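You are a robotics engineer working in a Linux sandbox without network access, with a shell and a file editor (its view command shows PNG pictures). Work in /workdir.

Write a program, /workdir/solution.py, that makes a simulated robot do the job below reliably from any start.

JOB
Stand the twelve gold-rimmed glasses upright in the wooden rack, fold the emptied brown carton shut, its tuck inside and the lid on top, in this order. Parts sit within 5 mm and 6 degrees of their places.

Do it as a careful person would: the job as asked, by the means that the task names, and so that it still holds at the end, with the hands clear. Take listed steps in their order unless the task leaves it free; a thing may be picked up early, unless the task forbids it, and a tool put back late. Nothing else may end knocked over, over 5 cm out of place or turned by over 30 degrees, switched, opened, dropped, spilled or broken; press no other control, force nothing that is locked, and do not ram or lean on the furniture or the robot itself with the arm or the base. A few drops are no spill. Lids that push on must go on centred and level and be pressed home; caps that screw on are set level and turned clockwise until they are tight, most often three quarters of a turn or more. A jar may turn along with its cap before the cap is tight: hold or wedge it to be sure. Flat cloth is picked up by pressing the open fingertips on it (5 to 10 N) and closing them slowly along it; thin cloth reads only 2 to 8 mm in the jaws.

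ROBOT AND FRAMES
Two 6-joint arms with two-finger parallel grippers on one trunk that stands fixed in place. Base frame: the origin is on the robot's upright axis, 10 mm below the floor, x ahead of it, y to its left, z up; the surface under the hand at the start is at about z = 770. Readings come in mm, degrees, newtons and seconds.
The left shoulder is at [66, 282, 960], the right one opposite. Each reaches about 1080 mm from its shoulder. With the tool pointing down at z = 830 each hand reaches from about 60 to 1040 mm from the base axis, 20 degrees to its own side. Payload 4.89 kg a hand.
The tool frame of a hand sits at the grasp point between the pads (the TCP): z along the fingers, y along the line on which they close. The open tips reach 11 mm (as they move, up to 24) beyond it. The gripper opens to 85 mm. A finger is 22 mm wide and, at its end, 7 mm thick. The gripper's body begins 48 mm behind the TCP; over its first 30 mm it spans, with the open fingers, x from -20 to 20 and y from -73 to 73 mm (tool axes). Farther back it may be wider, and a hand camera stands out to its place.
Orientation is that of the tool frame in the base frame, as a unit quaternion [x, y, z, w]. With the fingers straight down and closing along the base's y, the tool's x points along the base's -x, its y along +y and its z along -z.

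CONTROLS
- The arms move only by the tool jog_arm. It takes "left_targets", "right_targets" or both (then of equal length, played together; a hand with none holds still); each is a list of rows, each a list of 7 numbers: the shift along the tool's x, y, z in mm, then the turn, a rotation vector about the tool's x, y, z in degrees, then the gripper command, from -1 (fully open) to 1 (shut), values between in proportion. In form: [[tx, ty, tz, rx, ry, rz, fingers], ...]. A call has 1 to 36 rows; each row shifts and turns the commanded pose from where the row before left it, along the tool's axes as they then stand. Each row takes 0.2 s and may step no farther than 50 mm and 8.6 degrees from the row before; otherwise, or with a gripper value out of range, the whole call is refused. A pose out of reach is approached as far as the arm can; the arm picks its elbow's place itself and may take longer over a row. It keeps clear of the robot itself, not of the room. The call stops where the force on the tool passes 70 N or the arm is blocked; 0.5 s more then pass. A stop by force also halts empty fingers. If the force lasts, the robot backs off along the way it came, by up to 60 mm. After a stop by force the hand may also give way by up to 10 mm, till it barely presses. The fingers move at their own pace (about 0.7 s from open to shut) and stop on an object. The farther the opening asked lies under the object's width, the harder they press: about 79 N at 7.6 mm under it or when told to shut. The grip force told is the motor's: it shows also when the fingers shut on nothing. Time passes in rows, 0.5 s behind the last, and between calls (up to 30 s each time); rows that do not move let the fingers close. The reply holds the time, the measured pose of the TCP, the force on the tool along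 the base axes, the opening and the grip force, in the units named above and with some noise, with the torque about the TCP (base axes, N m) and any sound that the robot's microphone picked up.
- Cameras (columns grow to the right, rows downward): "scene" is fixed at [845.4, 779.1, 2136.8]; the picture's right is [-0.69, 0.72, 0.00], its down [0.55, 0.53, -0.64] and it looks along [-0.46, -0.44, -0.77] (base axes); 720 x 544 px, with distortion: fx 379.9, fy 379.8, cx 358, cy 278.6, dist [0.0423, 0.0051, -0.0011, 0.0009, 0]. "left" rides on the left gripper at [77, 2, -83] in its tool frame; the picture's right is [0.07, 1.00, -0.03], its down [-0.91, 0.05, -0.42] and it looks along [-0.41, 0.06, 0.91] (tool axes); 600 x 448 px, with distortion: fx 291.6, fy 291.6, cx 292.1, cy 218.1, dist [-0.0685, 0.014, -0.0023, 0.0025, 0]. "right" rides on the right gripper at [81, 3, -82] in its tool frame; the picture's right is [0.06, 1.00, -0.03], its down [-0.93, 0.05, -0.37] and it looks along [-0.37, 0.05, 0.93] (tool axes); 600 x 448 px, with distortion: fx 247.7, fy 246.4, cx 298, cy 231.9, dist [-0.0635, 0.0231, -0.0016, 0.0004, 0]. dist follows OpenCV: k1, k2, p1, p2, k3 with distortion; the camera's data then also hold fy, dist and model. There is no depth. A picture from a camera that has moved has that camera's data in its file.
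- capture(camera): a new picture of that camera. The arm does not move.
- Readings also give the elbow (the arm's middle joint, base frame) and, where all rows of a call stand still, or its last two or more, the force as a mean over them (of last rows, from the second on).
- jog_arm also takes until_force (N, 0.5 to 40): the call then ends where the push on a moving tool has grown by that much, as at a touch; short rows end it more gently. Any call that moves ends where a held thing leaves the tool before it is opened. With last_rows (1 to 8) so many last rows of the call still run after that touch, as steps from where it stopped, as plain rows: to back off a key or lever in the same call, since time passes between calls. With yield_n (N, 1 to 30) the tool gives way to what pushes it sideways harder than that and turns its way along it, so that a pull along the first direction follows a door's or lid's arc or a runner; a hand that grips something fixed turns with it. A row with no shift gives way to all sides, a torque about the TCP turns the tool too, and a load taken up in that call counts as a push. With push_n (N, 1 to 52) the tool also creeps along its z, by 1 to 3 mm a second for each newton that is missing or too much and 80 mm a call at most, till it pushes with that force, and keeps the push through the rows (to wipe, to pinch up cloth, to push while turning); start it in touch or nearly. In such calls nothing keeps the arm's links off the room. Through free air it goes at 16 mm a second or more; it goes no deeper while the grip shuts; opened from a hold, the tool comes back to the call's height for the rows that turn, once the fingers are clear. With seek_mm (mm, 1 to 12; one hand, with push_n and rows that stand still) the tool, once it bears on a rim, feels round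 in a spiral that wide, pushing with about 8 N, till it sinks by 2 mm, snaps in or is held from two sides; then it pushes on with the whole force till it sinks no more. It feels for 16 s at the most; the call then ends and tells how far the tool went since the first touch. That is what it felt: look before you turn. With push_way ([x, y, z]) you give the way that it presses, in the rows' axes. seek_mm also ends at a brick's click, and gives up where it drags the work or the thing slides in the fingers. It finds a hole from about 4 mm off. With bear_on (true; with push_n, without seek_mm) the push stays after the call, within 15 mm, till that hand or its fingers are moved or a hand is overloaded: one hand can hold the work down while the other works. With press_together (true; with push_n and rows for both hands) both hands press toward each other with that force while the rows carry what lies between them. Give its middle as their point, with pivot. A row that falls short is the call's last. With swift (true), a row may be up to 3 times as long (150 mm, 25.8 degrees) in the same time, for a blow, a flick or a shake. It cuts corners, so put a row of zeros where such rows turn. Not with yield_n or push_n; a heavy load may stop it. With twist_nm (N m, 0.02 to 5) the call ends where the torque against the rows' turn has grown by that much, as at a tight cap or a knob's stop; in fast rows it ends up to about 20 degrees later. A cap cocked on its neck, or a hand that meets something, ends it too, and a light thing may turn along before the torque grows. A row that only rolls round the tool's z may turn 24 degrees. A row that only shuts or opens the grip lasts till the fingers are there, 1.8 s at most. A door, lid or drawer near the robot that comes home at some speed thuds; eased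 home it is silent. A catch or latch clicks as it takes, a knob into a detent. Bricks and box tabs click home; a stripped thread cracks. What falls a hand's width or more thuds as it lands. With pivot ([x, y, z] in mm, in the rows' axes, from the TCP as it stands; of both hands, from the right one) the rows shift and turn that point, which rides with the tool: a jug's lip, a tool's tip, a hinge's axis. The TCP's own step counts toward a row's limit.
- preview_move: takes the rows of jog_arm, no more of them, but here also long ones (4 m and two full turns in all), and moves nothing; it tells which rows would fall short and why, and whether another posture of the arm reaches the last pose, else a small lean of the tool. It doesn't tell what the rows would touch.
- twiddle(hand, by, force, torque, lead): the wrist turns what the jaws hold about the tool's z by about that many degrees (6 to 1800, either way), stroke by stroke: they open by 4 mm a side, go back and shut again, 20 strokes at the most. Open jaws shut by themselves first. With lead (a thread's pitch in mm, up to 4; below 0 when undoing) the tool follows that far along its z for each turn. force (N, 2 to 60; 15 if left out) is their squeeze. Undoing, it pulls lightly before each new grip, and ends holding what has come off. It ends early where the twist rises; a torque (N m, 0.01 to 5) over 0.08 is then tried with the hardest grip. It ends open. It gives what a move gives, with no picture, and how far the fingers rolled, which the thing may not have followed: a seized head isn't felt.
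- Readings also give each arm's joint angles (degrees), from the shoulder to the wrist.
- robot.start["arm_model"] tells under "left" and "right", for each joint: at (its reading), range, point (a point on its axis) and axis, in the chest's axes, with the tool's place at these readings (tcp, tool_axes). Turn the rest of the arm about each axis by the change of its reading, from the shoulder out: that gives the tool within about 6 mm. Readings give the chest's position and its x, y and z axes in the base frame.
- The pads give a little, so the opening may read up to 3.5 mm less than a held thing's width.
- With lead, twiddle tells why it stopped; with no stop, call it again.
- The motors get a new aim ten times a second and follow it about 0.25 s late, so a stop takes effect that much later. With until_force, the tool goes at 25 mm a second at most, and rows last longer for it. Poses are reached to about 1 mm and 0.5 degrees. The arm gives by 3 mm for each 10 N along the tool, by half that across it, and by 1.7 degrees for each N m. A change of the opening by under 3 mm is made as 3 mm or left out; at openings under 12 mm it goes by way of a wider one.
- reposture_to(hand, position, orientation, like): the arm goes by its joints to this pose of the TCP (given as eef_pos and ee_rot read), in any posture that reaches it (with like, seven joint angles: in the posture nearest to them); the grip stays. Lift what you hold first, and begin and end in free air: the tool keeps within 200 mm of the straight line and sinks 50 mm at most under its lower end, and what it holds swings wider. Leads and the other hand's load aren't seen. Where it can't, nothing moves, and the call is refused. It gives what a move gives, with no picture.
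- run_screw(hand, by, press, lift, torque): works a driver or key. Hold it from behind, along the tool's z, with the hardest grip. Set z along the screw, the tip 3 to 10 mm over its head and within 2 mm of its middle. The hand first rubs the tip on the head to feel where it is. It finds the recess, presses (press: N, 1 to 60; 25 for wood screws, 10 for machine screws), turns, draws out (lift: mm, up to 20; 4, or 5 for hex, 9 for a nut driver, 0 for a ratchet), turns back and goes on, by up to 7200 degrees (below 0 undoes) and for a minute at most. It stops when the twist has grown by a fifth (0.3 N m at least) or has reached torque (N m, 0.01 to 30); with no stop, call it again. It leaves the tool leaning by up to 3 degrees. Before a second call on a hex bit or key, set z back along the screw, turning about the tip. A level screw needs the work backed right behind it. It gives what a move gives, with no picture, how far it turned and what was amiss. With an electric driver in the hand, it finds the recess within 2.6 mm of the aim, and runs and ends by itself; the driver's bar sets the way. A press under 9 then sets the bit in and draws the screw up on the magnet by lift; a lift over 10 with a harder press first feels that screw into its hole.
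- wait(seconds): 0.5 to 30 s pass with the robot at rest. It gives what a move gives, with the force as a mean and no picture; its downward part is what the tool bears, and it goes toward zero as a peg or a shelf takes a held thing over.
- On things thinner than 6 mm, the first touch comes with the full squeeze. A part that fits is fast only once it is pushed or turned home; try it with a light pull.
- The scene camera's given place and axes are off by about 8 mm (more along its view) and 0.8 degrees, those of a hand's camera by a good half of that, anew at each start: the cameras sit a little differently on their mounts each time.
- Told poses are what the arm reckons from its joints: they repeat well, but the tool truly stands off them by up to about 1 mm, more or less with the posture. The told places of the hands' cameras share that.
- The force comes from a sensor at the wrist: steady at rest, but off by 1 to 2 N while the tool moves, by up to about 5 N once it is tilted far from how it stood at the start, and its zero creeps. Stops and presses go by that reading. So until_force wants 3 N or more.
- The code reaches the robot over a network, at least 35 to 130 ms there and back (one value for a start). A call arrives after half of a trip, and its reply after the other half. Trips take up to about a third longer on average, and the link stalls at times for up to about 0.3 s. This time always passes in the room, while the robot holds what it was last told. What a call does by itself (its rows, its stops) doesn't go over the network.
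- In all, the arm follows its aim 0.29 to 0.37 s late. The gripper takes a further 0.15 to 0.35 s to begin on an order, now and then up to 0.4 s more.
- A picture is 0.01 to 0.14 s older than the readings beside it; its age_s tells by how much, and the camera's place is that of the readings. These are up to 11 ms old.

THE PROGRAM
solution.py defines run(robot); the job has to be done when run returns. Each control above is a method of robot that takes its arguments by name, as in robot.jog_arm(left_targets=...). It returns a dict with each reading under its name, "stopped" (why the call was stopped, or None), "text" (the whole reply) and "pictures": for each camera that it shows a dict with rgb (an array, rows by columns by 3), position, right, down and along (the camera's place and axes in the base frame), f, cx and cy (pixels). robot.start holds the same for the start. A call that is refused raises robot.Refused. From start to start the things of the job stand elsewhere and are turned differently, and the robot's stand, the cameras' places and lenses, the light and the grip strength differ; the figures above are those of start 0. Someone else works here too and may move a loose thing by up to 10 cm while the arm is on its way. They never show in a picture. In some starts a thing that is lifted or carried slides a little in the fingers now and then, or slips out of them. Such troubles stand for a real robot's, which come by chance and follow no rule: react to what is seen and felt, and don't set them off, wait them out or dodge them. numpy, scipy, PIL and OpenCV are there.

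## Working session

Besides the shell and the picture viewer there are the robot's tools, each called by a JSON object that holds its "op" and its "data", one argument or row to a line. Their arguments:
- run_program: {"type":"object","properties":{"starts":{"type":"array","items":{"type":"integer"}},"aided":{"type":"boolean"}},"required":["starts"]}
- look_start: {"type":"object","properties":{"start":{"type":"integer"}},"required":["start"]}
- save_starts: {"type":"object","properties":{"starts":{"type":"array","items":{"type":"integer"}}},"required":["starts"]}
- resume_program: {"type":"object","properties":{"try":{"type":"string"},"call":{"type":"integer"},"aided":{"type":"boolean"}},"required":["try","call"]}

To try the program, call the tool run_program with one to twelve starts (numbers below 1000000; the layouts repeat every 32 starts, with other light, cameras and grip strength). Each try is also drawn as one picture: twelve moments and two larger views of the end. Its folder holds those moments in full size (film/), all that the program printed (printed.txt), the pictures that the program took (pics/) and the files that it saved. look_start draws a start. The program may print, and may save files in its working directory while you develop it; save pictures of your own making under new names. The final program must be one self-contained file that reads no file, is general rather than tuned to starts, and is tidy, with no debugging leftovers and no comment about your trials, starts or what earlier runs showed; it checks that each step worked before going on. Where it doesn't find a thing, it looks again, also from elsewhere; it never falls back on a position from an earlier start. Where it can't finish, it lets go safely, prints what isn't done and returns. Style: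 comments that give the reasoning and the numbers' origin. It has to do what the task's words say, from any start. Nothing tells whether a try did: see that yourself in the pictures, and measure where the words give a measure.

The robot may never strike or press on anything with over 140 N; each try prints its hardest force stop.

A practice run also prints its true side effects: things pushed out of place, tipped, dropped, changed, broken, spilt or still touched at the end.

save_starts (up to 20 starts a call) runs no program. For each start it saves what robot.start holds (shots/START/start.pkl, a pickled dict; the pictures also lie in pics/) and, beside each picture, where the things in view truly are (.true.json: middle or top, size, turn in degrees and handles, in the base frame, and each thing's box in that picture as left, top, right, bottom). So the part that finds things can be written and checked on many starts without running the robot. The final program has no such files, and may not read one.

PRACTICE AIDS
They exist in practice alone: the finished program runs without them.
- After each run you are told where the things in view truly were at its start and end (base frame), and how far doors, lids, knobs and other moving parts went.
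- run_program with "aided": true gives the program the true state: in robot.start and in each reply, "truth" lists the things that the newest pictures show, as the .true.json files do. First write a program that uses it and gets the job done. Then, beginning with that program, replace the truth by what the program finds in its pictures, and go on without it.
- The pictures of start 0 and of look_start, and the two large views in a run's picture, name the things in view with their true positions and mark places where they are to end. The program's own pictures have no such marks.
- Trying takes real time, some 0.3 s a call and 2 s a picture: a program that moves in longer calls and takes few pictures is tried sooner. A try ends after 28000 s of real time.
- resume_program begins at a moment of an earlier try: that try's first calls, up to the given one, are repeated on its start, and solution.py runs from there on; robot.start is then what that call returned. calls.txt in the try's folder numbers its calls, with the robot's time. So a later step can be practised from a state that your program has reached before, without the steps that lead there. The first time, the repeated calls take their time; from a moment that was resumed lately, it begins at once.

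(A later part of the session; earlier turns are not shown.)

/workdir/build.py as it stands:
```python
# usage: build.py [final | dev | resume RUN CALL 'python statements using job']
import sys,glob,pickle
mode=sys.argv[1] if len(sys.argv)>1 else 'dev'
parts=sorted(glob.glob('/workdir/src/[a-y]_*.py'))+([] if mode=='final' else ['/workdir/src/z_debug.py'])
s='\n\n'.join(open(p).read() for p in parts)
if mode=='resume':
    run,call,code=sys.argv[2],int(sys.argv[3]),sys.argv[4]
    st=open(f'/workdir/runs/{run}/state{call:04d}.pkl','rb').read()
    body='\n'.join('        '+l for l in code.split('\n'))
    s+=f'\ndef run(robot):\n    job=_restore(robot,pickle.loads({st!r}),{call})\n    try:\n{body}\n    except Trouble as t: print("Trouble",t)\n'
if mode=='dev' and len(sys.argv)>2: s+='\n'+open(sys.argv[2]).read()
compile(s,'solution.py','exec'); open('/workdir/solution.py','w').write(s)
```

{"op": "resume_program", "data": {
  "try": "120_start233",
  "call": 432
}}

```text
start 233: the program ran to its end; ended at 1196 s after 128 calls; force stops 0; side effects: none; picture: runs/124_start233/film.png
truly, at the start (base frame, mm): wooden glass rack middle [593.0, -119.0, 769.0], turned -89.0 degrees; gold-rimmed shot glass middle [724.0, 232.0, 793.0], turned -89.0 degrees; gold-rimmed shot glass middle [725.0, 182.0, 793.0], turned -89.0 degrees; gold-rimmed shot glass middle [726.0, 131.0, 793.0], turned -89.0 degrees; gold-rimmed shot glass middle [728.0, 81.0, 793.0], turned -89.0 degrees; gold-rimmed shot glass middle [672.0, 231.0, 793.0], turned -89.0 degrees; gold-rimmed shot glass middle [673.0, 180.0, 793.0], turned -89.0 degrees; gold-rimmed shot glass middle [675.0, 130.0, 793.0], turned -89.0 degrees; gold-rimmed shot glass middle [676.0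, 80.0, 793.0], turned -89.0 degrees; gold-rimmed shot glass middle [620.0, 229.0, 793.0], turned -89.0 degrees; gold-rimmed shot glass middle [622.0, 179.0, 793.0], turned -89.0 degrees; gold-rimmed shot glass middle [623.0, 129.0, 793.0], turned -89.0 degrees; gold-rimmed shot glass middle [624.0, 78.0, 793.0], turned -89.0 degrees; brown carton middle [674.0, 155.0, 792.0], turned -89.0 degrees; measuring jug middle [826.0, -142.0, 833.0], turned -74.0 degrees; kitchen scale middle [562.0, 433.0, 769.0], turned -67.0 degrees
truly, at the end (base frame, mm): wooden glass rack middle [519.0, 85.0, 839.0], turned 1.0 degrees; gold-rimmed shot glass middle [427.0, 146.0, 869.0], turned 1.0 degrees; gold-rimmed shot glass middle [611.0, 25.0, 869.0], turned 144.0 degrees; gold-rimmed shot glass middle [551.0, 24.0, 869.0], turned 1.0 degrees; gold-rimmed shot glass middle [611.0, 87.0, 869.0], turned 141.0 degrees; gold-rimmed shot glass middle [550.0, 85.0, 869.0], turned 134.0 degrees; gold-rimmed shot glass middle [487.0, 85.0, 869.0], turned -4.0 degrees; gold-rimmed shot glass middle [609.0, 147.0, 869.0], turned 145.0 degrees; gold-rimmed shot glass middle [427.0, 84.0, 868.0], turned 1.0 degrees; gold-rimmed shot glass middle [490.0, 26.0, 869.0], turned 1.0 degrees; gold-rimmed shot glass middle [548.0, 146.0, 869.0], turned 144.0 degrees; gold-rimmed shot glass middle [429.0, 26.0, 868.0], turned 1.0 degrees; gold-rimmed shot glass middle [489.0, 146.0, 869.0], turned 141.0 degrees; brown carton middle [537.0, 126.0, 792.0], turned -89.0 degrees; kitchen scale tare button middle [505.0, 349.0, 780.0], slid to -0.0 (shut 0.0, open 2.0); brown carton top flap middle [483.0, 125.0, 827.0], turned to -0.0 degrees (shut 0.0, open 100.0)
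truly, parts that move: brown carton slotted tuck turns from 0 (shut) to 80 (open) degrees: 2.6 at the start, 2.6 to 2.6 on the way, 2.6 at the end; brown carton lid turns from 0 (shut) to 100 (open) degrees: -0 at the start, -0 to -0 on the way, -0 at the end; brown carton top flap turns from 0 (shut) to 100 (open) degrees: -0 at the start, -0 to -0 on the way, -0 at the end; kitchen scale tare button slides from 0 (shut) to 2 (open) mm: -0 at the start, -0 to -0 on the way, -0 at the end
(0, 0) 0.91; (0, 1) 0.9; (0, 2) 0.92; (0, 3) 0.93; (1, 0) 0.92; (1, 1) 0.06; (1, 2) 0.0; (1, 3) 0.91; (2, 0) 0.91; (2, 1) 0.91; (2, 2) 0.92; (2, 3) 0.92; counted 10
search True 10 2
(0, 0) 0.88; (0, 1) 0.94; (0, 2) 0.94; (0, 3) 0.92; (1, 0) 0.91; (1, 1) 0.84; (1, 2) 0.83; (1, 3) 0.87; (2, 0) 0.96; (2, 1) 0.93; (2, 2) 0.94; (2, 3) 0.92; counted 12
[]
```

```bash
cd /workdir && python3 build.py final
```

```text
(no output)
```

```bash
cd /workdir && python3 build.py final && diff -r src src_124 && cp solution.py /tmp/final_124.py && grep -c "_restore\|pickle\|truth" solution.py; ls runs | tail -3
```

```text
0
121_start233
123_start233
124_start233
```

{"op": "run_program", "data": {
  "starts": [236,237,238,239,240,241,242,243,244,245,246,247]
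}}

```text
start 236: the program ran to its end; ended at 939 s after 390 calls; force stops 0; side effects: none; picture: runs/125_start236/film.png
truly, at the start (base frame, mm): wooden glass rack middle [707.0, -47.0, 775.0], turned -91.0 degrees; gold-rimmed shot glass middle [843.0, 309.0, 802.0], turned -90.0 degrees; gold-rimmed shot glass middle [844.0, 253.0, 802.0], turned -90.0 degrees; gold-rimmed shot glass middle [844.0, 198.0, 802.0], turned -90.0 degrees; gold-rimmed shot glass middle [844.0, 143.0, 802.0], turned -90.0 degrees; gold-rimmed shot glass middle [786.0, 308.0, 802.0], turned -90.0 degrees; gold-rimmed shot glass middle [787.0, 253.0, 802.0], turned -90.0 degrees; gold-rimmed shot glass middle [787.0, 198.0, 802.0], turned -90.0 degrees; gold-rimmed shot glass middle [787.0, 142.0, 802.0], turned -90.0 degrees; gold-rimmed shot glass middle [729.0, 308.0, 802.0], turned -90.0 degrees; gold-rimmed shot glass middle [730.0, 253.0, 802.0], turned -90.0 degrees; gold-rimmed shot glass middle [730.0, 197.0, 802.0], turned -90.0 degrees; gold-rimmed shot glass middle [730.0, 142.0, 802.0], turned -90.0 degrees; brown carton middle [787.0, 225.0, 801.0], turned -90.0 degrees; kitchen scale tare button middle [620.0, 475.0, 785.0], slid to -0.0 (shut 0.0, open 2.0); kitchen scale middle [697.0, 542.0, 775.0], turned -82.0 degrees
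truly, at the end (base frame, mm): wooden glass rack middle [603.0, 180.0, 852.0], turned 1.0 degrees; gold-rimmed shot glass middle [502.0, 245.0, 884.0], turned 1.0 degrees; gold-rimmed shot glass middle [705.0, 115.0, 885.0], turned 141.0 degrees; gold-rimmed shot glass middle [636.0, 179.0, 885.0], turned 0.0 degrees; gold-rimmed shot glass middle [703.0, 182.0, 885.0], turned 141.0 degrees; gold-rimmed shot glass middle [568.0, 178.0, 885.0], turned 138.0 degrees; gold-rimmed shot glass middle [637.0, 115.0, 885.0], turned 2.0 degrees; gold-rimmed shot glass middle [702.0, 249.0, 885.0], turned 141.0 degrees; gold-rimmed shot glass middle [503.0, 180.0, 884.0], turned 2.0 degrees; gold-rimmed shot glass middle [571.0, 111.0, 885.0], turned 2.0 degrees; gold-rimmed shot glass middle [633.0, 247.0, 885.0], turned 146.0 degrees; gold-rimmed shot glass middle [504.0, 111.0, 884.0], turned 1.0 degrees; gold-rimmed shot glass middle [568.0, 246.0, 885.0], turned 141.0 degrees; brown carton middle [625.0, 225.0, 801.0], turned -89.0 degrees; brown carton top flap middle [565.0, 224.0, 839.0], turned to -0.0 degrees (shut 0.0, open 100.0); brown carton front wall middle [537.0, 224.0, 803.0], turned to 0.4 degrees (shut 0.0, open 90.0)
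truly, parts that move: kitchen scale tare button slides from 0 (shut) to 2 (open) mm: -0 at the start, -0 to -0 on the way, -0 at the end; brown carton lid turns from 0 (shut) to 100 (open) degrees: 60 at the start, -0 to 60.7 on the way, -0 at the end; brown carton slotted tuck turns from 0 (shut) to 80 (open) degrees: 40 at the start, 0.3 to 40.2 on the way, 0.5 at the end; brown carton top flap turns from 0 (shut) to 100 (open) degrees: 87.1 at the start, -0 to 91.3 on the way, -0 at the end; brown carton front wall turns from 0 (shut) to 90 (open) degrees: 90 at the start, 0.4 to 90 on the way, 0.4 at the end; brown carton back wall turns from 0 (shut) to 90 (open) degrees: 40.2 at the start, 40.2 to 42.5 on the way, 42.5 at the end
Done.

start 237: the program ran to its end; ended at 942 s after 392 calls; force stops 0; side effects: none; picture: runs/125_start237/film.png
truly, at the start (base frame, mm): wooden glass rack middle [685.0, -51.0, 776.0], turned -64.0 degrees; gold-rimmed shot glass middle [733.0, 325.0, 801.0], turned -72.0 degrees; gold-rimmed shot glass middle [748.0, 276.0, 801.0], turned -72.0 degrees; gold-rimmed shot glass middle [764.0, 227.0, 801.0], turned -72.0 degrees; gold-rimmed shot glass middle [779.0, 178.0, 801.0], turned -72.0 degrees; gold-rimmed shot glass middle [683.0, 309.0, 801.0], turned -72.0 degrees; gold-rimmed shot glass middle [698.0, 260.0, 801.0], turned -72.0 degrees; gold-rimmed shot glass middle [714.0, 211.0, 801.0], turned -72.0 degrees; gold-rimmed shot glass middle [729.0, 163.0, 801.0], turned -72.0 degrees; gold-rimmed shot glass middle [633.0, 293.0, 801.0], turned -72.0 degrees; gold-rimmed shot glass middle [648.0, 244.0, 801.0], turned -72.0 degrees; gold-rimmed shot glass middle [664.0, 195.0, 801.0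], turned -72.0 degrees; gold-rimmed shot glass middle [679.0, 147.0, 801.0], turned -72.0 degrees; brown carton middle [706.0, 236.0, 800.0], turned -72.0 degrees; kitchen scale middle [594.0, 500.0, 776.0], turned -91.0 degrees; measuring jug middle [902.0, -23.0, 840.0], turned -44.0 degrees
truly, at the end (base frame, mm): wooden glass rack middle [560.0, 142.0, 847.0], turned 17.0 degrees; gold-rimmed shot glass middle [606.0, 94.0, 877.0], turned 7.0 degrees; gold-rimmed shot glass middle [667.0, 111.0, 877.0], turned 159.0 degrees; gold-rimmed shot glass middle [590.0, 150.0, 877.0], turned 18.0 degrees; gold-rimmed shot glass middle [531.0, 134.0, 877.0], turned 165.0 degrees; gold-rimmed shot glass middle [647.0, 169.0, 877.0], turned 162.0 degrees; gold-rimmed shot glass middle [453.0, 174.0, 877.0], turned 8.0 degrees; gold-rimmed shot glass middle [571.0, 211.0, 877.0], turned 156.0 degrees; gold-rimmed shot glass middle [548.0, 74.0, 877.0], turned 7.0 degrees; gold-rimmed shot glass middle [470.0, 116.0, 877.0], turned 8.0 degrees; gold-rimmed shot glass middle [629.0, 229.0, 877.0], turned 156.0 degrees; gold-rimmed shot glass middle [488.0, 56.0, 877.0], turned 8.0 degrees; gold-rimmed shot glass middle [512.0, 192.0, 877.0], turned 161.0 degrees; brown carton middle [569.0, 189.0, 800.0], turned -73.0 degrees; brown carton top flap middle [517.0, 173.0, 835.0], turned to -0.0 degrees (shut 0.0, open 100.0); brown carton lid middle [587.0, 194.0, 837.0], turned to -0.0 degrees (shut 0.0, open 100.0)
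truly, parts that move: spare carton top flap turns from 0 (shut) to 100 (open) degrees: -0 at the start, -0 to -0 on the way, -0 at the end; brown carton lid turns from 0 (shut) to 100 (open) degrees: 60 at the start, -0 to 60.5 on the way, -0 at the end; brown carton front wall turns from 0 (shut) to 90 (open) degrees: 90 at the start, 90 to 90 on the way, 90 at the end; brown carton slotted tuck turns from 0 (shut) to 80 (open) degrees: 40 at the start, -1.5 to 40.1 on the way, -0.2 at the end; kitchen scale tare button slides from 0 (shut) to 2 (open) mm: -0 at the start, -0 to -0 on the way, -0 at the end; brown carton top flap turns from 0 (shut) to 100 (open) degrees: 87 at the start, -0 to 91.1 on the way, -0 at the end; brown carton back wall turns from 0 (shut) to 90 (open) degrees: 40.1 at the start, 40.1 to 42 on the way, 42 at the end
Done.

start 238: the program ran to its end; ended at 935 s after 401 calls; force stops 0; side effects: none; picture: runs/125_start238/film.png
truly, at the start (base frame, mm): wooden glass rack middle [736.0, -139.0, 770.0], turned -87.0 degrees; gold-rimmed shot glass middle [884.0, 236.0, 794.0], turned -91.0 degrees; gold-rimmed shot glass middle [884.0, 185.0, 794.0], turned -91.0 degrees; gold-rimmed shot glass middle [883.0, 133.0, 794.0], turned -91.0 degrees; gold-rimmed shot glass middle [883.0, 82.0, 794.0], turned -91.0 degrees; gold-rimmed shot glass middle [831.0, 236.0, 794.0], turned -91.0 degrees; gold-rimmed shot glass middle [831.0, 185.0, 794.0], turned -91.0 degrees; gold-rimmed shot glass middle [830.0, 134.0, 794.0], turned -91.0 degrees; gold-rimmed shot glass middle [830.0, 82.0, 794.0], turned -91.0 degrees; gold-rimmed shot glass middle [778.0, 237.0, 794.0], turned -91.0 degrees; gold-rimmed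 shot glass middle [778.0, 186.0, 794.0], turned -91.0 degrees; gold-rimmed shot glass middle [778.0, 134.0, 794.0], turned -91.0 degrees; gold-rimmed shot glass middle [777.0, 83.0, 794.0], turned -91.0 degrees; brown carton middle [831.0, 159.0, 793.0], turned -91.0 degrees; brown carton slotted tuck middle [638.0, 161.0, 773.0], turned to 40.0 degrees (shut 0.0, open 80.0); kitchen scale tare button middle [694.0, 373.0, 780.0], slid to -0.0 (shut 0.0, open 2.0)
truly, at the end (base frame, mm): wooden glass rack middle [595.0, 73.0, 840.0], turned 0.0 degrees; gold-rimmed shot glass middle [502.0, 135.0, 871.0], turned -3.0 degrees; gold-rimmed shot glass middle [688.0, 9.0, 871.0], turned 140.0 degrees; gold-rimmed shot glass middle [626.0, 73.0, 871.0], turned 2.0 degrees; gold-rimmed shot glass middle [689.0, 73.0, 871.0], turned 140.0 degrees; gold-rimmed shot glass middle [565.0, 74.0, 872.0], turned 144.0 degrees; gold-rimmed shot glass middle [626.0, 13.0, 871.0], turned -2.0 degrees; gold-rimmed shot glass middle [689.0, 135.0, 871.0], turned 139.0 degrees; gold-rimmed shot glass middle [502.0, 74.0, 871.0], turned -2.0 degrees; gold-rimmed shot glass middle [564.0, 12.0, 871.0], turned -1.0 degrees; gold-rimmed shot glass middle [625.0, 136.0, 871.0], turned 141.0 degrees; gold-rimmed shot glass middle [502.0, 12.0, 871.0], turned -1.0 degrees; gold-rimmed shot glass middle [563.0, 135.0, 871.0], turned 140.0 degrees; brown carton middle [618.0, 113.0, 793.0], turned -90.0 degrees; brown carton top flap middle [563.0, 114.0, 829.0], turned to -0.0 degrees (shut 0.0, open 100.0); brown carton front wall middle [537.0, 114.0, 796.0], turned to 0.4 degrees (shut 0.0, open 90.0)
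truly, parts that move: brown carton slotted tuck turns from 0 (shut) to 80 (open) degrees: 40 at the start, -2.5 to 40 on the way, -0.7 at the end; kitchen scale tare button slides from 0 (shut) to 2 (open) mm: -0 at the start, -0 to -0 on the way, -0 at the end; brown carton top flap turns from 0 (shut) to 100 (open) degrees: 87.1 at the start, -0 to 91.1 on the way, -0 at the end; brown carton lid turns from 0 (shut) to 100 (open) degrees: 60 at the start, -0 to 60.5 on the way, -0 at the end; brown carton front wall turns from 0 (shut) to 90 (open) degrees: 90 at the start, 0.4 to 90 on the way, 0.4 at the end; brown carton back wall turns from 0 (shut) to 90 (open) degrees: 40.1 at the start, 40.1 to 42.1 on the way, 42.1 at the end
Done.

start 239: the program ran to its end; ended at 938 s after 415 calls; force stops 0; side effects: none; picture: runs/125_start239/film.png
truly, at the start (base frame, mm): wooden glass rack middle [732.0, -131.0, 777.0], turned -104.0 degrees; gold-rimmed shot glass middle [924.0, 193.0, 804.0], turned -108.0 degrees; gold-rimmed shot glass middle [906.0, 141.0, 804.0], turned -108.0 degrees; gold-rimmed shot glass middle [889.0, 89.0, 804.0], turned -108.0 degrees; gold-rimmed shot glass middle [872.0, 36.0, 804.0], turned -108.0 degrees; gold-rimmed shot glass middle [870.0, 211.0, 804.0], turned -108.0 degrees; gold-rimmed shot glass middle [853.0, 159.0, 804.0], turned -108.0 degrees; gold-rimmed shot glass middle [835.0, 107.0, 804.0], turned -108.0 degrees; gold-rimmed shot glass middle [818.0, 54.0, 804.0], turned -108.0 degrees; gold-rimmed shot glass middle [816.0, 229.0, 804.0], turned -108.0 degrees; gold-rimmed shot glass middle [799.0, 177.0, 804.0], turned -108.0 degrees; gold-rimmed shot glass middle [781.0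, 124.0, 804.0], turned -108.0 degrees; gold-rimmed shot glass middle [764.0, 72.0, 804.0], turned -108.0 degrees; brown carton middle [844.0, 133.0, 802.0], turned -108.0 degrees; kitchen scale tare button middle [635.0, 456.0, 786.0], slid to -0.0 (shut 0.0, open 2.0); brown carton slotted tuck middle [647.0, 198.0, 780.0], turned to 40.0 degrees (shut 0.0, open 80.0)
truly, at the end (base frame, mm): wooden glass rack middle [590.0, 117.0, 853.0], turned 0.0 degrees; gold-rimmed shot glass middle [689.0, 49.0, 886.0], turned -1.0 degrees; gold-rimmed shot glass middle [689.0, 117.0, 886.0], turned 140.0 degrees; gold-rimmed shot glass middle [625.0, 116.0, 886.0], turned -19.0 degrees; gold-rimmed shot glass middle [558.0, 115.0, 886.0], turned 126.0 degrees; gold-rimmed shot glass middle [688.0, 185.0, 886.0], turned 139.0 degrees; gold-rimmed shot glass middle [490.0, 115.0, 886.0], turned -3.0 degrees; gold-rimmed shot glass middle [621.0, 183.0, 886.0], turned 139.0 degrees; gold-rimmed shot glass middle [624.0, 50.0, 886.0], turned -1.0 degrees; gold-rimmed shot glass middle [556.0, 49.0, 886.0], turned -2.0 degrees; gold-rimmed shot glass middle [557.0, 182.0, 886.0], turned 140.0 degrees; gold-rimmed shot glass middle [490.0, 52.0, 886.0], turned -2.0 degrees; gold-rimmed shot glass middle [489.0, 184.0, 886.0], turned 149.0 degrees; brown carton middle [614.0, 160.0, 802.0], turned -90.0 degrees; brown carton top flap middle [555.0, 160.0, 840.0], turned to -0.0 degrees (shut 0.0, open 100.0); brown carton front wall middle [527.0, 161.0, 805.0], turned to 0.4 degrees (shut 0.0, open 90.0)
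truly, parts that move: kitchen scale tare button slides from 0 (shut) to 2 (open) mm: -0 at the start, -0 to -0 on the way, -0 at the end; brown carton slotted tuck turns from 0 (shut) to 80 (open) degrees: 40 at the start, -0.8 to 40 on the way, 0.3 at the end; brown carton front wall turns from 0 (shut) to 90 (open) degrees: 90 at the start, 0.4 to 90 on the way, 0.4 at the end; brown carton lid turns from 0 (shut) to 100 (open) degrees: 60 at the start, -0 to 60.6 on the way, -0 at the end; brown carton back wall turns from 0 (shut) to 90 (open) degrees: 40.2 at the start, 40.2 to 42.5 on the way, 42.5 at the end; brown carton top flap turns from 0 (shut) to 100 (open) degrees: 87.1 at the start, -0 to 91.2 on the way, -0 at the end
Done.

start 240: the program ran to its end; ended at 1063 s after 451 calls; force stops 0; side effects: none; picture: runs/125_start240/film.png
truly, at the start (base frame, mm): wooden glass rack middle [705.0, 3.0, 767.0], turned -63.0 degrees; gold-rimmed shot glass middle [805.0, 365.0, 791.0], turned -84.0 degrees; gold-rimmed shot glass middle [810.0, 314.0, 791.0], turned -84.0 degrees; gold-rimmed shot glass middle [815.0, 263.0, 791.0], turned -84.0 degrees; gold-rimmed shot glass middle [820.0, 212.0, 791.0], turned -84.0 degrees; gold-rimmed shot glass middle [752.0, 359.0, 791.0], turned -84.0 degrees; gold-rimmed shot glass middle [758.0, 308.0, 791.0], turned -84.0 degrees; gold-rimmed shot glass middle [763.0, 258.0, 791.0], turned -84.0 degrees; gold-rimmed shot glass middle [768.0, 207.0, 791.0], turned -84.0 degrees; gold-rimmed shot glass middle [700.0, 354.0, 791.0], turned -84.0 degrees; gold-rimmed shot glass middle [705.0, 303.0, 791.0], turned -84.0 degrees; gold-rimmed shot glass middle [711.0, 252.0, 791.0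], turned -84.0 degrees; gold-rimmed shot glass middle [716.0, 202.0, 791.0], turned -84.0 degrees; brown carton middle [760.0, 283.0, 790.0], turned -84.0 degrees; kitchen scale tare button middle [572.0, 501.0, 777.0], slid to -0.0 (shut 0.0, open 2.0); kitchen scale middle [636.0, 581.0, 767.0], turned -71.0 degrees
truly, at the end (base frame, mm): wooden glass rack middle [590.0, 228.0, 837.0], turned 6.0 degrees; gold-rimmed shot glass middle [626.0, 171.0, 868.0], turned -15.0 degrees; gold-rimmed shot glass middle [686.0, 177.0, 868.0], turned 148.0 degrees; gold-rimmed shot glass middle [621.0, 231.0, 868.0], turned 3.0 degrees; gold-rimmed shot glass middle [682.0, 237.0, 868.0], turned 146.0 degrees; gold-rimmed shot glass middle [558.0, 226.0, 868.0], turned 171.0 degrees; gold-rimmed shot glass middle [492.0, 280.0, 868.0], turned -16.0 degrees; gold-rimmed shot glass middle [674.0, 299.0, 868.0], turned 155.0 degrees; gold-rimmed shot glass middle [565.0, 164.0, 868.0], turned -14.0 degrees; gold-rimmed shot glass middle [498.0, 221.0, 867.0], turned -16.0 degrees; gold-rimmed shot glass middle [616.0, 293.0, 868.0], turned 148.0 degrees; gold-rimmed shot glass middle [503.0, 158.0, 867.0], turned -16.0 degrees; gold-rimmed shot glass middle [552.0, 287.0, 868.0], turned 143.0 degrees; brown carton middle [606.0, 272.0, 790.0], turned -84.0 degrees; brown carton top flap middle [552.0, 266.0, 825.0], turned to -0.0 degrees (shut 0.0, open 100.0); brown carton front wall middle [526.0, 264.0, 792.0], turned to 0.4 degrees (shut 0.0, open 90.0)
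truly, parts that move: kitchen scale tare button slides from 0 (shut) to 2 (open) mm: -0 at the start, -0 to -0 on the way, -0 at the end; brown carton lid turns from 0 (shut) to 100 (open) degrees: 60 at the start, -0 to 60.5 on the way, -0 at the end; brown carton slotted tuck turns from 0 (shut) to 80 (open) degrees: 40 at the start, -3.3 to 40.2 on the way, -0.4 at the end; brown carton top flap turns from 0 (shut) to 100 (open) degrees: 87 at the start, -0 to 91.2 on the way, -0 at the end; brown carton front wall turns from 0 (shut) to 90 (open) degrees: 90 at the start, 0.4 to 90 on the way, 0.4 at the end; brown carton back wall turns from 0 (shut) to 90 (open) degrees: 40.1 at the start, 40.1 to 42.2 on the way, 42.2 at the end
Trouble: stopped in row 6 (left hand): the held thing left the tool; the commanded pose is now the measured one
Done.

start 241: the program ran to its end; ended at 965 s after 417 calls; force stops 0; side effects: none; picture: runs/125_start241/film.png
truly, at the start (base frame, mm): wooden glass rack middle [782.0, -139.0, 770.0], turned -96.0 degrees; gold-rimmed shot glass middle [888.0, 232.0, 796.0], turned -81.0 degrees; gold-rimmed shot glass middle [897.0, 179.0, 796.0], turned -81.0 degrees; gold-rimmed shot glass middle [905.0, 126.0, 796.0], turned -81.0 degrees; gold-rimmed shot glass middle [913.0, 73.0, 796.0], turned -81.0 degrees; gold-rimmed shot glass middle [834.0, 224.0, 796.0], turned -81.0 degrees; gold-rimmed shot glass middle [842.0, 171.0, 796.0], turned -81.0 degrees; gold-rimmed shot glass middle [850.0, 118.0, 796.0], turned -81.0 degrees; gold-rimmed shot glass middle [859.0, 65.0, 796.0], turned -81.0 degrees; gold-rimmed shot glass middle [780.0, 215.0, 796.0], turned -81.0 degrees; gold-rimmed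 shot glass middle [788.0, 162.0, 796.0], turned -81.0 degrees; gold-rimmed shot glass middle [796.0, 109.0, 796.0], turned -81.0 degrees; gold-rimmed shot glass middle [804.0, 56.0, 796.0], turned -81.0 degrees; brown carton middle [846.0, 144.0, 794.0], turned -81.0 degrees; brown carton slotted tuck middle [648.0, 114.0, 773.0], turned to 40.0 degrees (shut 0.0, open 80.0); kitchen scale tare button middle [697.0, 421.0, 780.0], slid to -0.0 (shut 0.0, open 2.0)
truly, at the end (base frame, mm): wooden glass rack middle [631.0, 75.0, 844.0], turned 8.0 degrees; gold-rimmed shot glass middle [527.0, 127.0, 875.0], turned 23.0 degrees; gold-rimmed shot glass middle [734.0, 26.0, 876.0], turned 154.0 degrees; gold-rimmed shot glass middle [662.0, 79.0, 876.0], turned 9.0 degrees; gold-rimmed shot glass middle [725.0, 88.0, 876.0], turned 147.0 degrees; gold-rimmed shot glass middle [599.0, 71.0, 875.0], turned 134.0 degrees; gold-rimmed shot glass middle [671.0, 16.0, 876.0], turned 24.0 degrees; gold-rimmed shot glass middle [717.0, 153.0, 876.0], turned 157.0 degrees; gold-rimmed shot glass middle [535.0, 63.0, 875.0], turned 23.0 degrees; gold-rimmed shot glass middle [608.0, 8.0, 875.0], turned 22.0 degrees; gold-rimmed shot glass middle [656.0, 144.0, 876.0], turned 149.0 degrees; gold-rimmed shot glass middle [543.0, -1.0, 875.0], turned 23.0 degrees; gold-rimmed shot glass middle [592.0, 136.0, 876.0], turned 147.0 degrees; brown carton middle [648.0, 120.0, 794.0], turned -82.0 degrees; brown carton top flap middle [591.0, 112.0, 831.0], turned to -0.0 degrees (shut 0.0, open 100.0); brown carton front wall middle [564.0, 108.0, 797.0], turned to 0.4 degrees (shut 0.0, open 90.0)
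truly, parts that move: brown carton slotted tuck turns from 0 (shut) to 80 (open) degrees: 40 at the start, -1 to 40 on the way, 2 at the end; kitchen scale tare button slides from 0 (shut) to 2 (open) mm: -0 at the start, -0 to -0 on the way, -0 at the end; brown carton lid turns from 0 (shut) to 100 (open) degrees: 60 at the start, -0 to 60.6 on the way, -0 at the end; brown carton front wall turns from 0 (shut) to 90 (open) degrees: 90 at the start, 0.4 to 90 on the way, 0.4 at the end; brown carton back wall turns from 0 (shut) to 90 (open) degrees: 40.2 at the start, 40.2 to 42.6 on the way, 42.6 at the end; brown carton top flap turns from 0 (shut) to 100 (open) degrees: 87.1 at the start, -0 to 91.2 on the way, -0 at the end
Done.

start 242: the program ran to its end; ended at 992 s after 422 calls; force stops 0; side effects: none; picture: runs/125_start242/film.png
truly, at the start (base frame, mm): wooden glass rack middle [783.0, -129.0, 766.0], turned -65.0 degrees; gold-rimmed shot glass middle [922.0, 238.0, 790.0], turned -99.0 degrees; gold-rimmed shot glass middle [914.0, 187.0, 790.0], turned -99.0 degrees; gold-rimmed shot glass middle [905.0, 136.0, 790.0], turned -99.0 degrees; gold-rimmed shot glass middle [897.0, 85.0, 790.0], turned -99.0 degrees; gold-rimmed shot glass middle [869.0, 247.0, 790.0], turned -99.0 degrees; gold-rimmed shot glass middle [861.0, 196.0, 790.0], turned -99.0 degrees; gold-rimmed shot glass middle [852.0, 144.0, 790.0], turned -99.0 degrees; gold-rimmed shot glass middle [844.0, 93.0, 790.0], turned -99.0 degrees; gold-rimmed shot glass middle [817.0, 255.0, 790.0], turned -99.0 degrees; gold-rimmed shot glass middle [808.0, 204.0, 790.0], turned -99.0 degrees; gold-rimmed shot glass middle [800.0, 153.0, 790.0],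 turned -99.0 degrees; gold-rimmed shot glass middle [791.0, 102.0, 790.0], turned -99.0 degrees; brown carton middle [857.0, 170.0, 789.0], turned -99.0 degrees; brown carton slotted tuck middle [665.0, 202.0, 769.0], turned to 40.0 degrees (shut 0.0, open 80.0); kitchen scale tare button middle [725.0, 374.0, 776.0], slid to -0.0 (shut 0.0, open 2.0)
truly, at the end (base frame, mm): wooden glass rack middle [603.0, 119.0, 837.0], turned 1.0 degrees; gold-rimmed shot glass middle [572.0, 181.0, 868.0], turned -33.0 degrees; gold-rimmed shot glass middle [636.0, 56.0, 868.0], turned 143.0 degrees; gold-rimmed shot glass middle [634.0, 120.0, 868.0], turned -8.0 degrees; gold-rimmed shot glass middle [697.0, 57.0, 868.0], turned 140.0 degrees; gold-rimmed shot glass middle [571.0, 118.0, 868.0], turned 164.0 degrees; gold-rimmed shot glass middle [509.0, 179.0, 868.0], turned -33.0 degrees; gold-rimmed shot glass middle [697.0, 119.0, 868.0], turned 139.0 degrees; gold-rimmed shot glass middle [574.0, 56.0, 868.0], turned -33.0 degrees; gold-rimmed shot glass middle [510.0, 119.0, 868.0], turned -34.0 degrees; gold-rimmed shot glass middle [635.0, 181.0, 868.0], turned 143.0 degrees; gold-rimmed shot glass middle [512.0, 56.0, 868.0], turned -33.0 degrees; gold-rimmed shot glass middle [698.0, 182.0, 868.0], turned 141.0 degrees; brown carton middle [624.0, 160.0, 789.0], turned -90.0 degrees; brown carton top flap middle [568.0, 160.0, 825.0], turned to -0.0 degrees (shut 0.0, open 100.0); brown carton front wall middle [542.0, 160.0, 792.0], turned to 0.4 degrees (shut 0.0, open 90.0)
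truly, parts that move: brown carton slotted tuck turns from 0 (shut) to 80 (open) degrees: 40 at the start, -1.4 to 40 on the way, -0.6 at the end; kitchen scale tare button slides from 0 (shut) to 2 (open) mm: -0 at the start, -0 to -0 on the way, -0 at the end; brown carton lid turns from 0 (shut) to 100 (open) degrees: 60 at the start, -0 to 60.6 on the way, -0 at the end; brown carton front wall turns from 0 (shut) to 90 (open) degrees: 90 at the start, 0.4 to 90 on the way, 0.4 at the end; brown carton top flap turns from 0 (shut) to 100 (open) degrees: 87.1 at the start, -0 to 91.2 on the way, -0 at the end; brown carton back wall turns from 0 (shut) to 90 (open) degrees: 40.1 at the start, 40.1 to 42.4 on the way, 42.4 at the end
Done.

start 243: the program ran to its end; ended at 979 s after 410 calls; force stops 0; side effects: none; picture: runs/125_start243/film.png
truly, at the start (base frame, mm): wooden glass rack middle [770.0, -158.0, 763.0], turned -77.0 degrees; gold-rimmed shot glass middle [903.0, 187.0, 786.0], turned -93.0 degrees; gold-rimmed shot glass middle [901.0, 139.0, 786.0], turned -93.0 degrees; gold-rimmed shot glass middle [898.0, 91.0, 786.0], turned -93.0 degrees; gold-rimmed shot glass middle [895.0, 43.0, 786.0], turned -93.0 degrees; gold-rimmed shot glass middle [854.0, 189.0, 786.0], turned -93.0 degrees; gold-rimmed shot glass middle [851.0, 141.0, 786.0], turned -93.0 degrees; gold-rimmed shot glass middle [849.0, 93.0, 786.0], turned -93.0 degrees; gold-rimmed shot glass middle [846.0, 45.0, 786.0], turned -93.0 degrees; gold-rimmed shot glass middle [804.0, 192.0, 786.0], turned -93.0 degrees; gold-rimmed shot glass middle [802.0, 144.0, 786.0], turned -93.0 degrees; gold-rimmed shot glass middle [799.0, 96.0, 786.0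], turned -93.0 degrees; gold-rimmed shot glass middle [797.0, 48.0, 786.0], turned -93.0 degrees; brown carton middle [850.0, 117.0, 785.0], turned -93.0 degrees; brown carton slotted tuck middle [670.0, 127.0, 766.0], turned to 40.0 degrees (shut 0.0, open 80.0); brown carton top flap middle [688.0, 126.0, 758.0], turned to 87.0 degrees (shut 0.0, open 100.0)
truly, at the end (base frame, mm): wooden glass rack middle [607.0, 58.0, 829.0], turned 0.0 degrees; gold-rimmed shot glass middle [636.0, 2.0, 858.0], turned -14.0 degrees; gold-rimmed shot glass middle [694.0, 3.0, 858.0], turned 146.0 degrees; gold-rimmed shot glass middle [636.0, 58.0, 858.0], turned -1.0 degrees; gold-rimmed shot glass middle [695.0, 59.0, 858.0], turned 140.0 degrees; gold-rimmed shot glass middle [578.0, 59.0, 858.0], turned 154.0 degrees; gold-rimmed shot glass middle [521.0, 117.0, 858.0], turned -14.0 degrees; gold-rimmed shot glass middle [692.0, 117.0, 858.0], turned 145.0 degrees; gold-rimmed shot glass middle [578.0, 0.0, 858.0], turned -15.0 degrees; gold-rimmed shot glass middle [522.0, 59.0, 858.0], turned -15.0 degrees; gold-rimmed shot glass middle [634.0, 117.0, 858.0], turned 140.0 degrees; gold-rimmed shot glass middle [522.0, 0.0, 858.0], turned -14.0 degrees; gold-rimmed shot glass middle [579.0, 116.0, 858.0], turned 139.0 degrees; brown carton middle [630.0, 98.0, 785.0], turned -90.0 degrees; brown carton top flap middle [578.0, 98.0, 818.0], turned to -0.0 degrees (shut 0.0, open 100.0); brown carton front wall middle [554.0, 99.0, 787.0], turned to 0.4 degrees (shut 0.0, open 90.0)
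truly, parts that move: brown carton slotted tuck turns from 0 (shut) to 80 (open) degrees: 40 at the start, -1.7 to 40 on the way, 1 at the end; brown carton top flap turns from 0 (shut) to 100 (open) degrees: 87 at the start, -0 to 91.1 on the way, -0 at the end; brown carton lid turns from 0 (shut) to 100 (open) degrees: 60 at the start, -0 to 60.4 on the way, -0 at the end; kitchen scale tare button slides from 0 (shut) to 2 (open) mm: -0 at the start, -0 to -0 on the way, -0 at the end; brown carton front wall turns from 0 (shut) to 90 (open) degrees: 90 at the start, 0.4 to 90 on the way, 0.4 at the end; brown carton back wall turns from 0 (shut) to 90 (open) degrees: 40.1 at the start, 40.1 to 41.7 on the way, 41.7 at the end
Done.

start 244: the program ran to its end; ended at 1106 s after 490 calls; force stops 0; side effects: none; picture: runs/125_start244/film.png
truly, at the start (base frame, mm): wooden glass rack middle [673.0, -185.0, 765.0], turned -112.0 degrees; gold-rimmed shot glass middle [844.0, 137.0, 791.0], turned -104.0 degrees; gold-rimmed shot glass middle [831.0, 85.0, 791.0], turned -104.0 degrees; gold-rimmed shot glass middle [818.0, 33.0, 791.0], turned -104.0 degrees; gold-rimmed shot glass middle [805.0, -18.0, 791.0], turned -104.0 degrees; gold-rimmed shot glass middle [791.0, 151.0, 791.0], turned -104.0 degrees; gold-rimmed shot glass middle [778.0, 99.0, 791.0], turned -104.0 degrees; gold-rimmed shot glass middle [765.0, 47.0, 791.0], turned -104.0 degrees; gold-rimmed shot glass middle [752.0, -5.0, 791.0], turned -104.0 degrees; gold-rimmed shot glass middle [737.0, 164.0, 791.0], turned -104.0 degrees; gold-rimmed shot glass middle [724.0, 112.0, 791.0], turned -104.0 degrees; gold-rimmed shot glass middle [711.0, 60.0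, 791.0], turned -104.0 degrees; gold-rimmed shot glass middle [698.0, 9.0, 791.0], turned -104.0 degrees; brown carton middle [771.0, 73.0, 790.0], turned -104.0 degrees; kitchen scale tare button middle [618.0, 368.0, 775.0], slid to -0.0 (shut 0.0, open 2.0); measuring jug middle [909.0, -232.0, 828.0], turned -68.0 degrees
truly, at the end (base frame, mm): wooden glass rack middle [673.0, -185.0, 765.0], turned -112.0 degrees; gold-rimmed shot glass middle [685.0, -155.0, 797.0], turned -103.0 degrees; gold-rimmed shot glass middle [638.0, -274.0, 797.0], turned 27.0 degrees; gold-rimmed shot glass middle [578.0, -250.0, 797.0], turned -104.0 degrees; gold-rimmed shot glass middle [662.0, -214.0, 797.0], turned 36.0 degrees; gold-rimmed shot glass middle [698.0, -298.0, 797.0], turned 28.0 degrees; gold-rimmed shot glass middle [710.0, -96.0, 797.0], turned -102.0 degrees; gold-rimmed shot glass middle [722.0, -239.0, 797.0], turned 27.0 degrees; gold-rimmed shot glass middle [601.0, -191.0, 797.0], turned -102.0 degrees; gold-rimmed shot glass middle [625.0, -132.0, 797.0], turned -103.0 degrees; gold-rimmed shot glass middle [743.0, -179.0, 797.0], turned 25.0 degrees; gold-rimmed shot glass middle [650.0, -73.0, 797.0], turned -104.0 degrees; gold-rimmed shot glass middle [770.0, -118.0, 797.0], turned 33.0 degrees; brown carton middle [577.0, 104.0, 790.0], turned -91.0 degrees; brown carton slotted tuck middle [381.0, 106.0, 795.0], turned to -4.8 degrees (shut 0.0, open 80.0); brown carton front wall middle [458.0, 105.0, 758.0], turned to 90.0 degrees (shut 0.0, open 90.0)
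truly, parts that move: kitchen scale tare button slides from 0 (shut) to 2 (open) mm: -0 at the start, -0 to -0 on the way, -0 at the end; brown carton lid turns from 0 (shut) to 100 (open) degrees: 60 at the start, 60 to 60.7 on the way, 60.7 at the end; brown carton slotted tuck turns from 0 (shut) to 80 (open) degrees: 40 at the start, -10.6 to 40.2 on the way, -4.8 at the end; brown carton back wall turns from 0 (shut) to 90 (open) degrees: 40.2 at the start, 40.2 to 90 on the way, 90 at the end; brown carton front wall turns from 0 (shut) to 90 (open) degrees: 90 at the start, 90 to 90 on the way, 90 at the end; brown carton top flap turns from 0 (shut) to 100 (open) degrees: 87.1 at the start, -0 to 91.3 on the way, -0 at the end
Trouble: stopped in row 5 (left hand): the held thing left the tool; the commanded pose is now the measured one
Trouble: stopped in row 7 (left hand): the held thing left the tool; the commanded pose is now the measured one
Trouble: the lid does not lie flat
Trouble: the flap does not lie flat
Trouble: the flap does not lie flat
Trouble: the flap does not lie flat
Not done: the carton is not shut

start 245: the program ran to its end; ended at 971 s after 422 calls; force stops 0; side effects: none; picture: runs/125_start245/film.png
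truly, at the start (base frame, mm): wooden glass rack middle [706.0, -91.0, 766.0], turned -98.0 degrees; gold-rimmed shot glass middle [810.0, 282.0, 792.0], turned -83.0 degrees; gold-rimmed shot glass middle [817.0, 229.0, 792.0], turned -83.0 degrees; gold-rimmed shot glass middle [824.0, 177.0, 792.0], turned -83.0 degrees; gold-rimmed shot glass middle [831.0, 124.0, 792.0], turned -83.0 degrees; gold-rimmed shot glass middle [756.0, 275.0, 792.0], turned -83.0 degrees; gold-rimmed shot glass middle [763.0, 222.0, 792.0], turned -83.0 degrees; gold-rimmed shot glass middle [770.0, 170.0, 792.0], turned -83.0 degrees; gold-rimmed shot glass middle [776.0, 117.0, 792.0], turned -83.0 degrees; gold-rimmed shot glass middle [702.0, 268.0, 792.0], turned -83.0 degrees; gold-rimmed shot glass middle [709.0, 215.0, 792.0], turned -83.0 degrees; gold-rimmed shot glass middle [715.0, 163.0, 792.0], turned -83.0 degrees; gold-rimmed shot glass middle [722.0, 110.0, 792.0], turned -83.0 degrees; brown carton middle [766.0, 196.0, 791.0], turned -83.0 degrees; kitchen scale tare button middle [604.0, 446.0, 776.0], slid to -0.0 (shut 0.0, open 2.0); brown carton slotted tuck middle [568.0, 171.0, 769.0], turned to 40.0 degrees (shut 0.0, open 80.0)
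truly, at the end (base frame, mm): wooden glass rack middle [620.0, 141.0, 839.0], turned 7.0 degrees; gold-rimmed shot glass middle [723.0, 88.0, 871.0], turned 22.0 degrees; gold-rimmed shot glass middle [715.0, 152.0, 871.0], turned 146.0 degrees; gold-rimmed shot glass middle [653.0, 145.0, 871.0], turned 6.0 degrees; gold-rimmed shot glass middle [589.0, 137.0, 871.0], turned 134.0 degrees; gold-rimmed shot glass middle [708.0, 217.0, 871.0], turned 147.0 degrees; gold-rimmed shot glass middle [660.0, 82.0, 871.0], turned 21.0 degrees; gold-rimmed shot glass middle [645.0, 209.0, 871.0], turned 148.0 degrees; gold-rimmed shot glass middle [525.0, 131.0, 871.0], turned 21.0 degrees; gold-rimmed shot glass middle [594.0, 74.0, 871.0], turned 22.0 degrees; gold-rimmed shot glass middle [581.0, 202.0, 871.0], turned 148.0 degrees; gold-rimmed shot glass middle [532.0, 67.0, 871.0], turned 22.0 degrees; gold-rimmed shot glass middle [517.0, 195.0, 871.0], turned 147.0 degrees; brown carton middle [638.0, 185.0, 791.0], turned -84.0 degrees; brown carton top flap middle [581.0, 178.0, 827.0], turned to -0.0 degrees (shut 0.0, open 100.0); brown carton front wall middle [554.0, 175.0, 793.0], turned to 0.4 degrees (shut 0.0, open 90.0)
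truly, parts that move: kitchen scale tare button slides from 0 (shut) to 2 (open) mm: -0 at the start, -0 to -0 on the way, -0 at the end; brown carton slotted tuck turns from 0 (shut) to 80 (open) degrees: 40 at the start, -1.2 to 40.2 on the way, 3.9 at the end; brown carton lid turns from 0 (shut) to 100 (open) degrees: 60 at the start, -0 to 60.5 on the way, -0 at the end; brown carton front wall turns from 0 (shut) to 90 (open) degrees: 90 at the start, 0.4 to 90 on the way, 0.4 at the end; brown carton top flap turns from 0 (shut) to 100 (open) degrees: 87.1 at the start, -0 to 91.7 on the way, -0 at the end; brown carton back wall turns from 0 (shut) to 90 (open) degrees: 40.2 at the start, 40.2 to 42.1 on the way, 42.1 at the end
Trouble: stopped in row 8 (left hand): the held thing left the tool; the commanded pose is now the measured one
Done.

start 246: the program ran to its end; ended at 941 s after 390 calls; force stops 0; side effects: none; picture: runs/125_start246/film.png
truly, at the start (base frame, mm): wooden glass rack middle [715.0, -100.0, 763.0], turned -72.0 degrees; gold-rimmed shot glass middle [847.0, 243.0, 786.0], turned -87.0 degrees; gold-rimmed shot glass middle [850.0, 194.0, 786.0], turned -87.0 degrees; gold-rimmed shot glass middle [852.0, 144.0, 786.0], turned -87.0 degrees; gold-rimmed shot glass middle [854.0, 95.0, 786.0], turned -87.0 degrees; gold-rimmed shot glass middle [796.0, 241.0, 786.0], turned -87.0 degrees; gold-rimmed shot glass middle [799.0, 191.0, 786.0], turned -87.0 degrees; gold-rimmed shot glass middle [801.0, 142.0, 786.0], turned -87.0 degrees; gold-rimmed shot glass middle [803.0, 92.0, 786.0], turned -87.0 degrees; gold-rimmed shot glass middle [745.0, 238.0, 786.0], turned -87.0 degrees; gold-rimmed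 shot glass middle [748.0, 189.0, 786.0], turned -87.0 degrees; gold-rimmed shot glass middle [750.0, 139.0, 786.0], turned -87.0 degrees; gold-rimmed shot glass middle [752.0, 90.0, 786.0], turned -87.0 degrees; brown carton middle [800.0, 167.0, 785.0], turned -87.0 degrees; kitchen scale tare button middle [596.0, 410.0, 773.0], slid to -0.0 (shut 0.0, open 2.0); kitchen scale middle [692.0, 444.0, 763.0], turned -103.0 degrees
truly, at the end (base frame, mm): wooden glass rack middle [627.0, 120.0, 831.0], turned 3.0 degrees; gold-rimmed shot glass middle [659.0, 63.0, 861.0], turned -12.0 degrees; gold-rimmed shot glass middle [719.0, 64.0, 861.0], turned 145.0 degrees; gold-rimmed shot glass middle [656.0, 121.0, 861.0], turned 2.0 degrees; gold-rimmed shot glass middle [716.0, 126.0, 861.0], turned 143.0 degrees; gold-rimmed shot glass middle [596.0, 117.0, 860.0], turned 157.0 degrees; gold-rimmed shot glass middle [534.0, 174.0, 860.0], turned -12.0 degrees; gold-rimmed shot glass middle [712.0, 184.0, 861.0], turned 143.0 degrees; gold-rimmed shot glass middle [600.0, 59.0, 860.0], turned -11.0 degrees; gold-rimmed shot glass middle [537.0, 115.0, 860.0], turned -12.0 degrees; gold-rimmed shot glass middle [652.0, 181.0, 861.0], turned 143.0 degrees; gold-rimmed shot glass middle [541.0, 55.0, 860.0], turned -13.0 degrees; gold-rimmed shot glass middle [594.0, 179.0, 861.0], turned 143.0 degrees; brown carton middle [648.0, 162.0, 785.0], turned -88.0 degrees; brown carton top flap middle [594.0, 159.0, 819.0], turned to -0.0 degrees (shut 0.0, open 100.0); brown carton front wall middle [569.0, 158.0, 787.0], turned to 0.4 degrees (shut 0.0, open 90.0)
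truly, parts that move: kitchen scale tare button slides from 0 (shut) to 2 (open) mm: -0 at the start, -0 to -0 on the way, -0 at the end; brown carton slotted tuck turns from 0 (shut) to 80 (open) degrees: 40 at the start, -1.3 to 40.1 on the way, 1.4 at the end; brown carton lid turns from 0 (shut) to 100 (open) degrees: 60 at the start, -0 to 60.4 on the way, -0 at the end; brown carton front wall turns from 0 (shut) to 90 (open) degrees: 90 at the start, 0.4 to 90 on the way, 0.4 at the end; brown carton top flap turns from 0 (shut) to 100 (open) degrees: 87 at the start, -0 to 91.1 on the way, -0 at the end; brown carton back wall turns from 0 (shut) to 90 (open) degrees: 40.1 at the start, 40.1 to 41.7 on the way, 41.7 at the end
Done.

start 247: the program ran to its end; ended at 922 s after 391 calls; force stops 0; side effects: none; picture: runs/125_start247/film.png
truly, at the start (base frame, mm): wooden glass rack middle [766.0, -87.0, 767.0], turned -77.0 degrees; gold-rimmed shot glass middle [899.0, 288.0, 793.0], turned -96.0 degrees; gold-rimmed shot glass middle [893.0, 232.0, 793.0], turned -96.0 degrees; gold-rimmed shot glass middle [887.0, 177.0, 793.0], turned -96.0 degrees; gold-rimmed shot glass middle [882.0, 122.0, 793.0], turned -96.0 degrees; gold-rimmed shot glass middle [842.0, 293.0, 793.0], turned -96.0 degrees; gold-rimmed shot glass middle [836.0, 238.0, 793.0], turned -96.0 degrees; gold-rimmed shot glass middle [830.0, 183.0, 793.0], turned -96.0 degrees; gold-rimmed shot glass middle [825.0, 128.0, 793.0], turned -96.0 degrees; gold-rimmed shot glass middle [785.0, 299.0, 793.0], turned -96.0 degrees; gold-rimmed shot glass middle [779.0, 244.0, 793.0], turned -96.0 degrees; gold-rimmed shot glass middle [773.0, 189.0, 793.0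], turned -96.0 degrees; gold-rimmed shot glass middle [768.0, 133.0, 793.0], turned -96.0 degrees; brown carton middle [833.0, 211.0, 792.0], turned -96.0 degrees; kitchen scale tare button middle [684.0, 431.0, 776.0], slid to -0.0 (shut 0.0, open 2.0); brown carton slotted tuck middle [626.0, 232.0, 770.0], turned to 40.0 degrees (shut 0.0, open 80.0)
truly, at the end (base frame, mm): wooden glass rack middle [598.0, 161.0, 843.0], turned 0.0 degrees; gold-rimmed shot glass middle [630.0, 93.0, 876.0], turned -19.0 degrees; gold-rimmed shot glass middle [698.0, 93.0, 876.0], turned 140.0 degrees; gold-rimmed shot glass middle [497.0, 228.0, 876.0], turned -20.0 degrees; gold-rimmed shot glass middle [698.0, 161.0, 877.0], turned 140.0 degrees; gold-rimmed shot glass middle [565.0, 160.0, 876.0], turned 154.0 degrees; gold-rimmed shot glass middle [631.0, 160.0, 876.0], turned -7.0 degrees; gold-rimmed shot glass middle [697.0, 228.0, 877.0], turned 138.0 degrees; gold-rimmed shot glass middle [563.0, 94.0, 876.0], turned -19.0 degrees; gold-rimmed shot glass middle [497.0, 162.0, 876.0], turned -19.0 degrees; gold-rimmed shot glass middle [631.0, 228.0, 876.0], turned 139.0 degrees; gold-rimmed shot glass middle [496.0, 94.0, 876.0], turned -20.0 degrees; gold-rimmed shot glass middle [564.0, 228.0, 876.0], turned 139.0 degrees; brown carton middle [622.0, 202.0, 792.0], turned -90.0 degrees; brown carton top flap middle [562.0, 203.0, 830.0], turned to -0.0 degrees (shut 0.0, open 100.0); brown carton front wall middle [534.0, 203.0, 794.0], turned to 0.4 degrees (shut 0.0, open 90.0)
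truly, parts that move: kitchen scale tare button slides from 0 (shut) to 2 (open) mm: -0 at the start, -0 to -0 on the way, -0 at the end; brown carton slotted tuck turns from 0 (shut) to 80 (open) degrees: 40 at the start, -0.7 to 40.2 on the way, 2.7 at the end; brown carton front wall turns from 0 (shut) to 90 (open) degrees: 90 at the start, 0.4 to 90 on the way, 0.4 at the end; brown carton top flap turns from 0 (shut) to 100 (open) degrees: 87.1 at the start, -0 to 91.2 on the way, -0 at the end; brown carton lid turns from 0 (shut) to 100 (open) degrees: 60 at the start, -0 to 60.6 on the way, -0 at the end; brown carton back wall turns from 0 (shut) to 90 (open) degrees: 40.3 at the start, 40.3 to 42.4 on the way, 42.4 at the end
Done.
```

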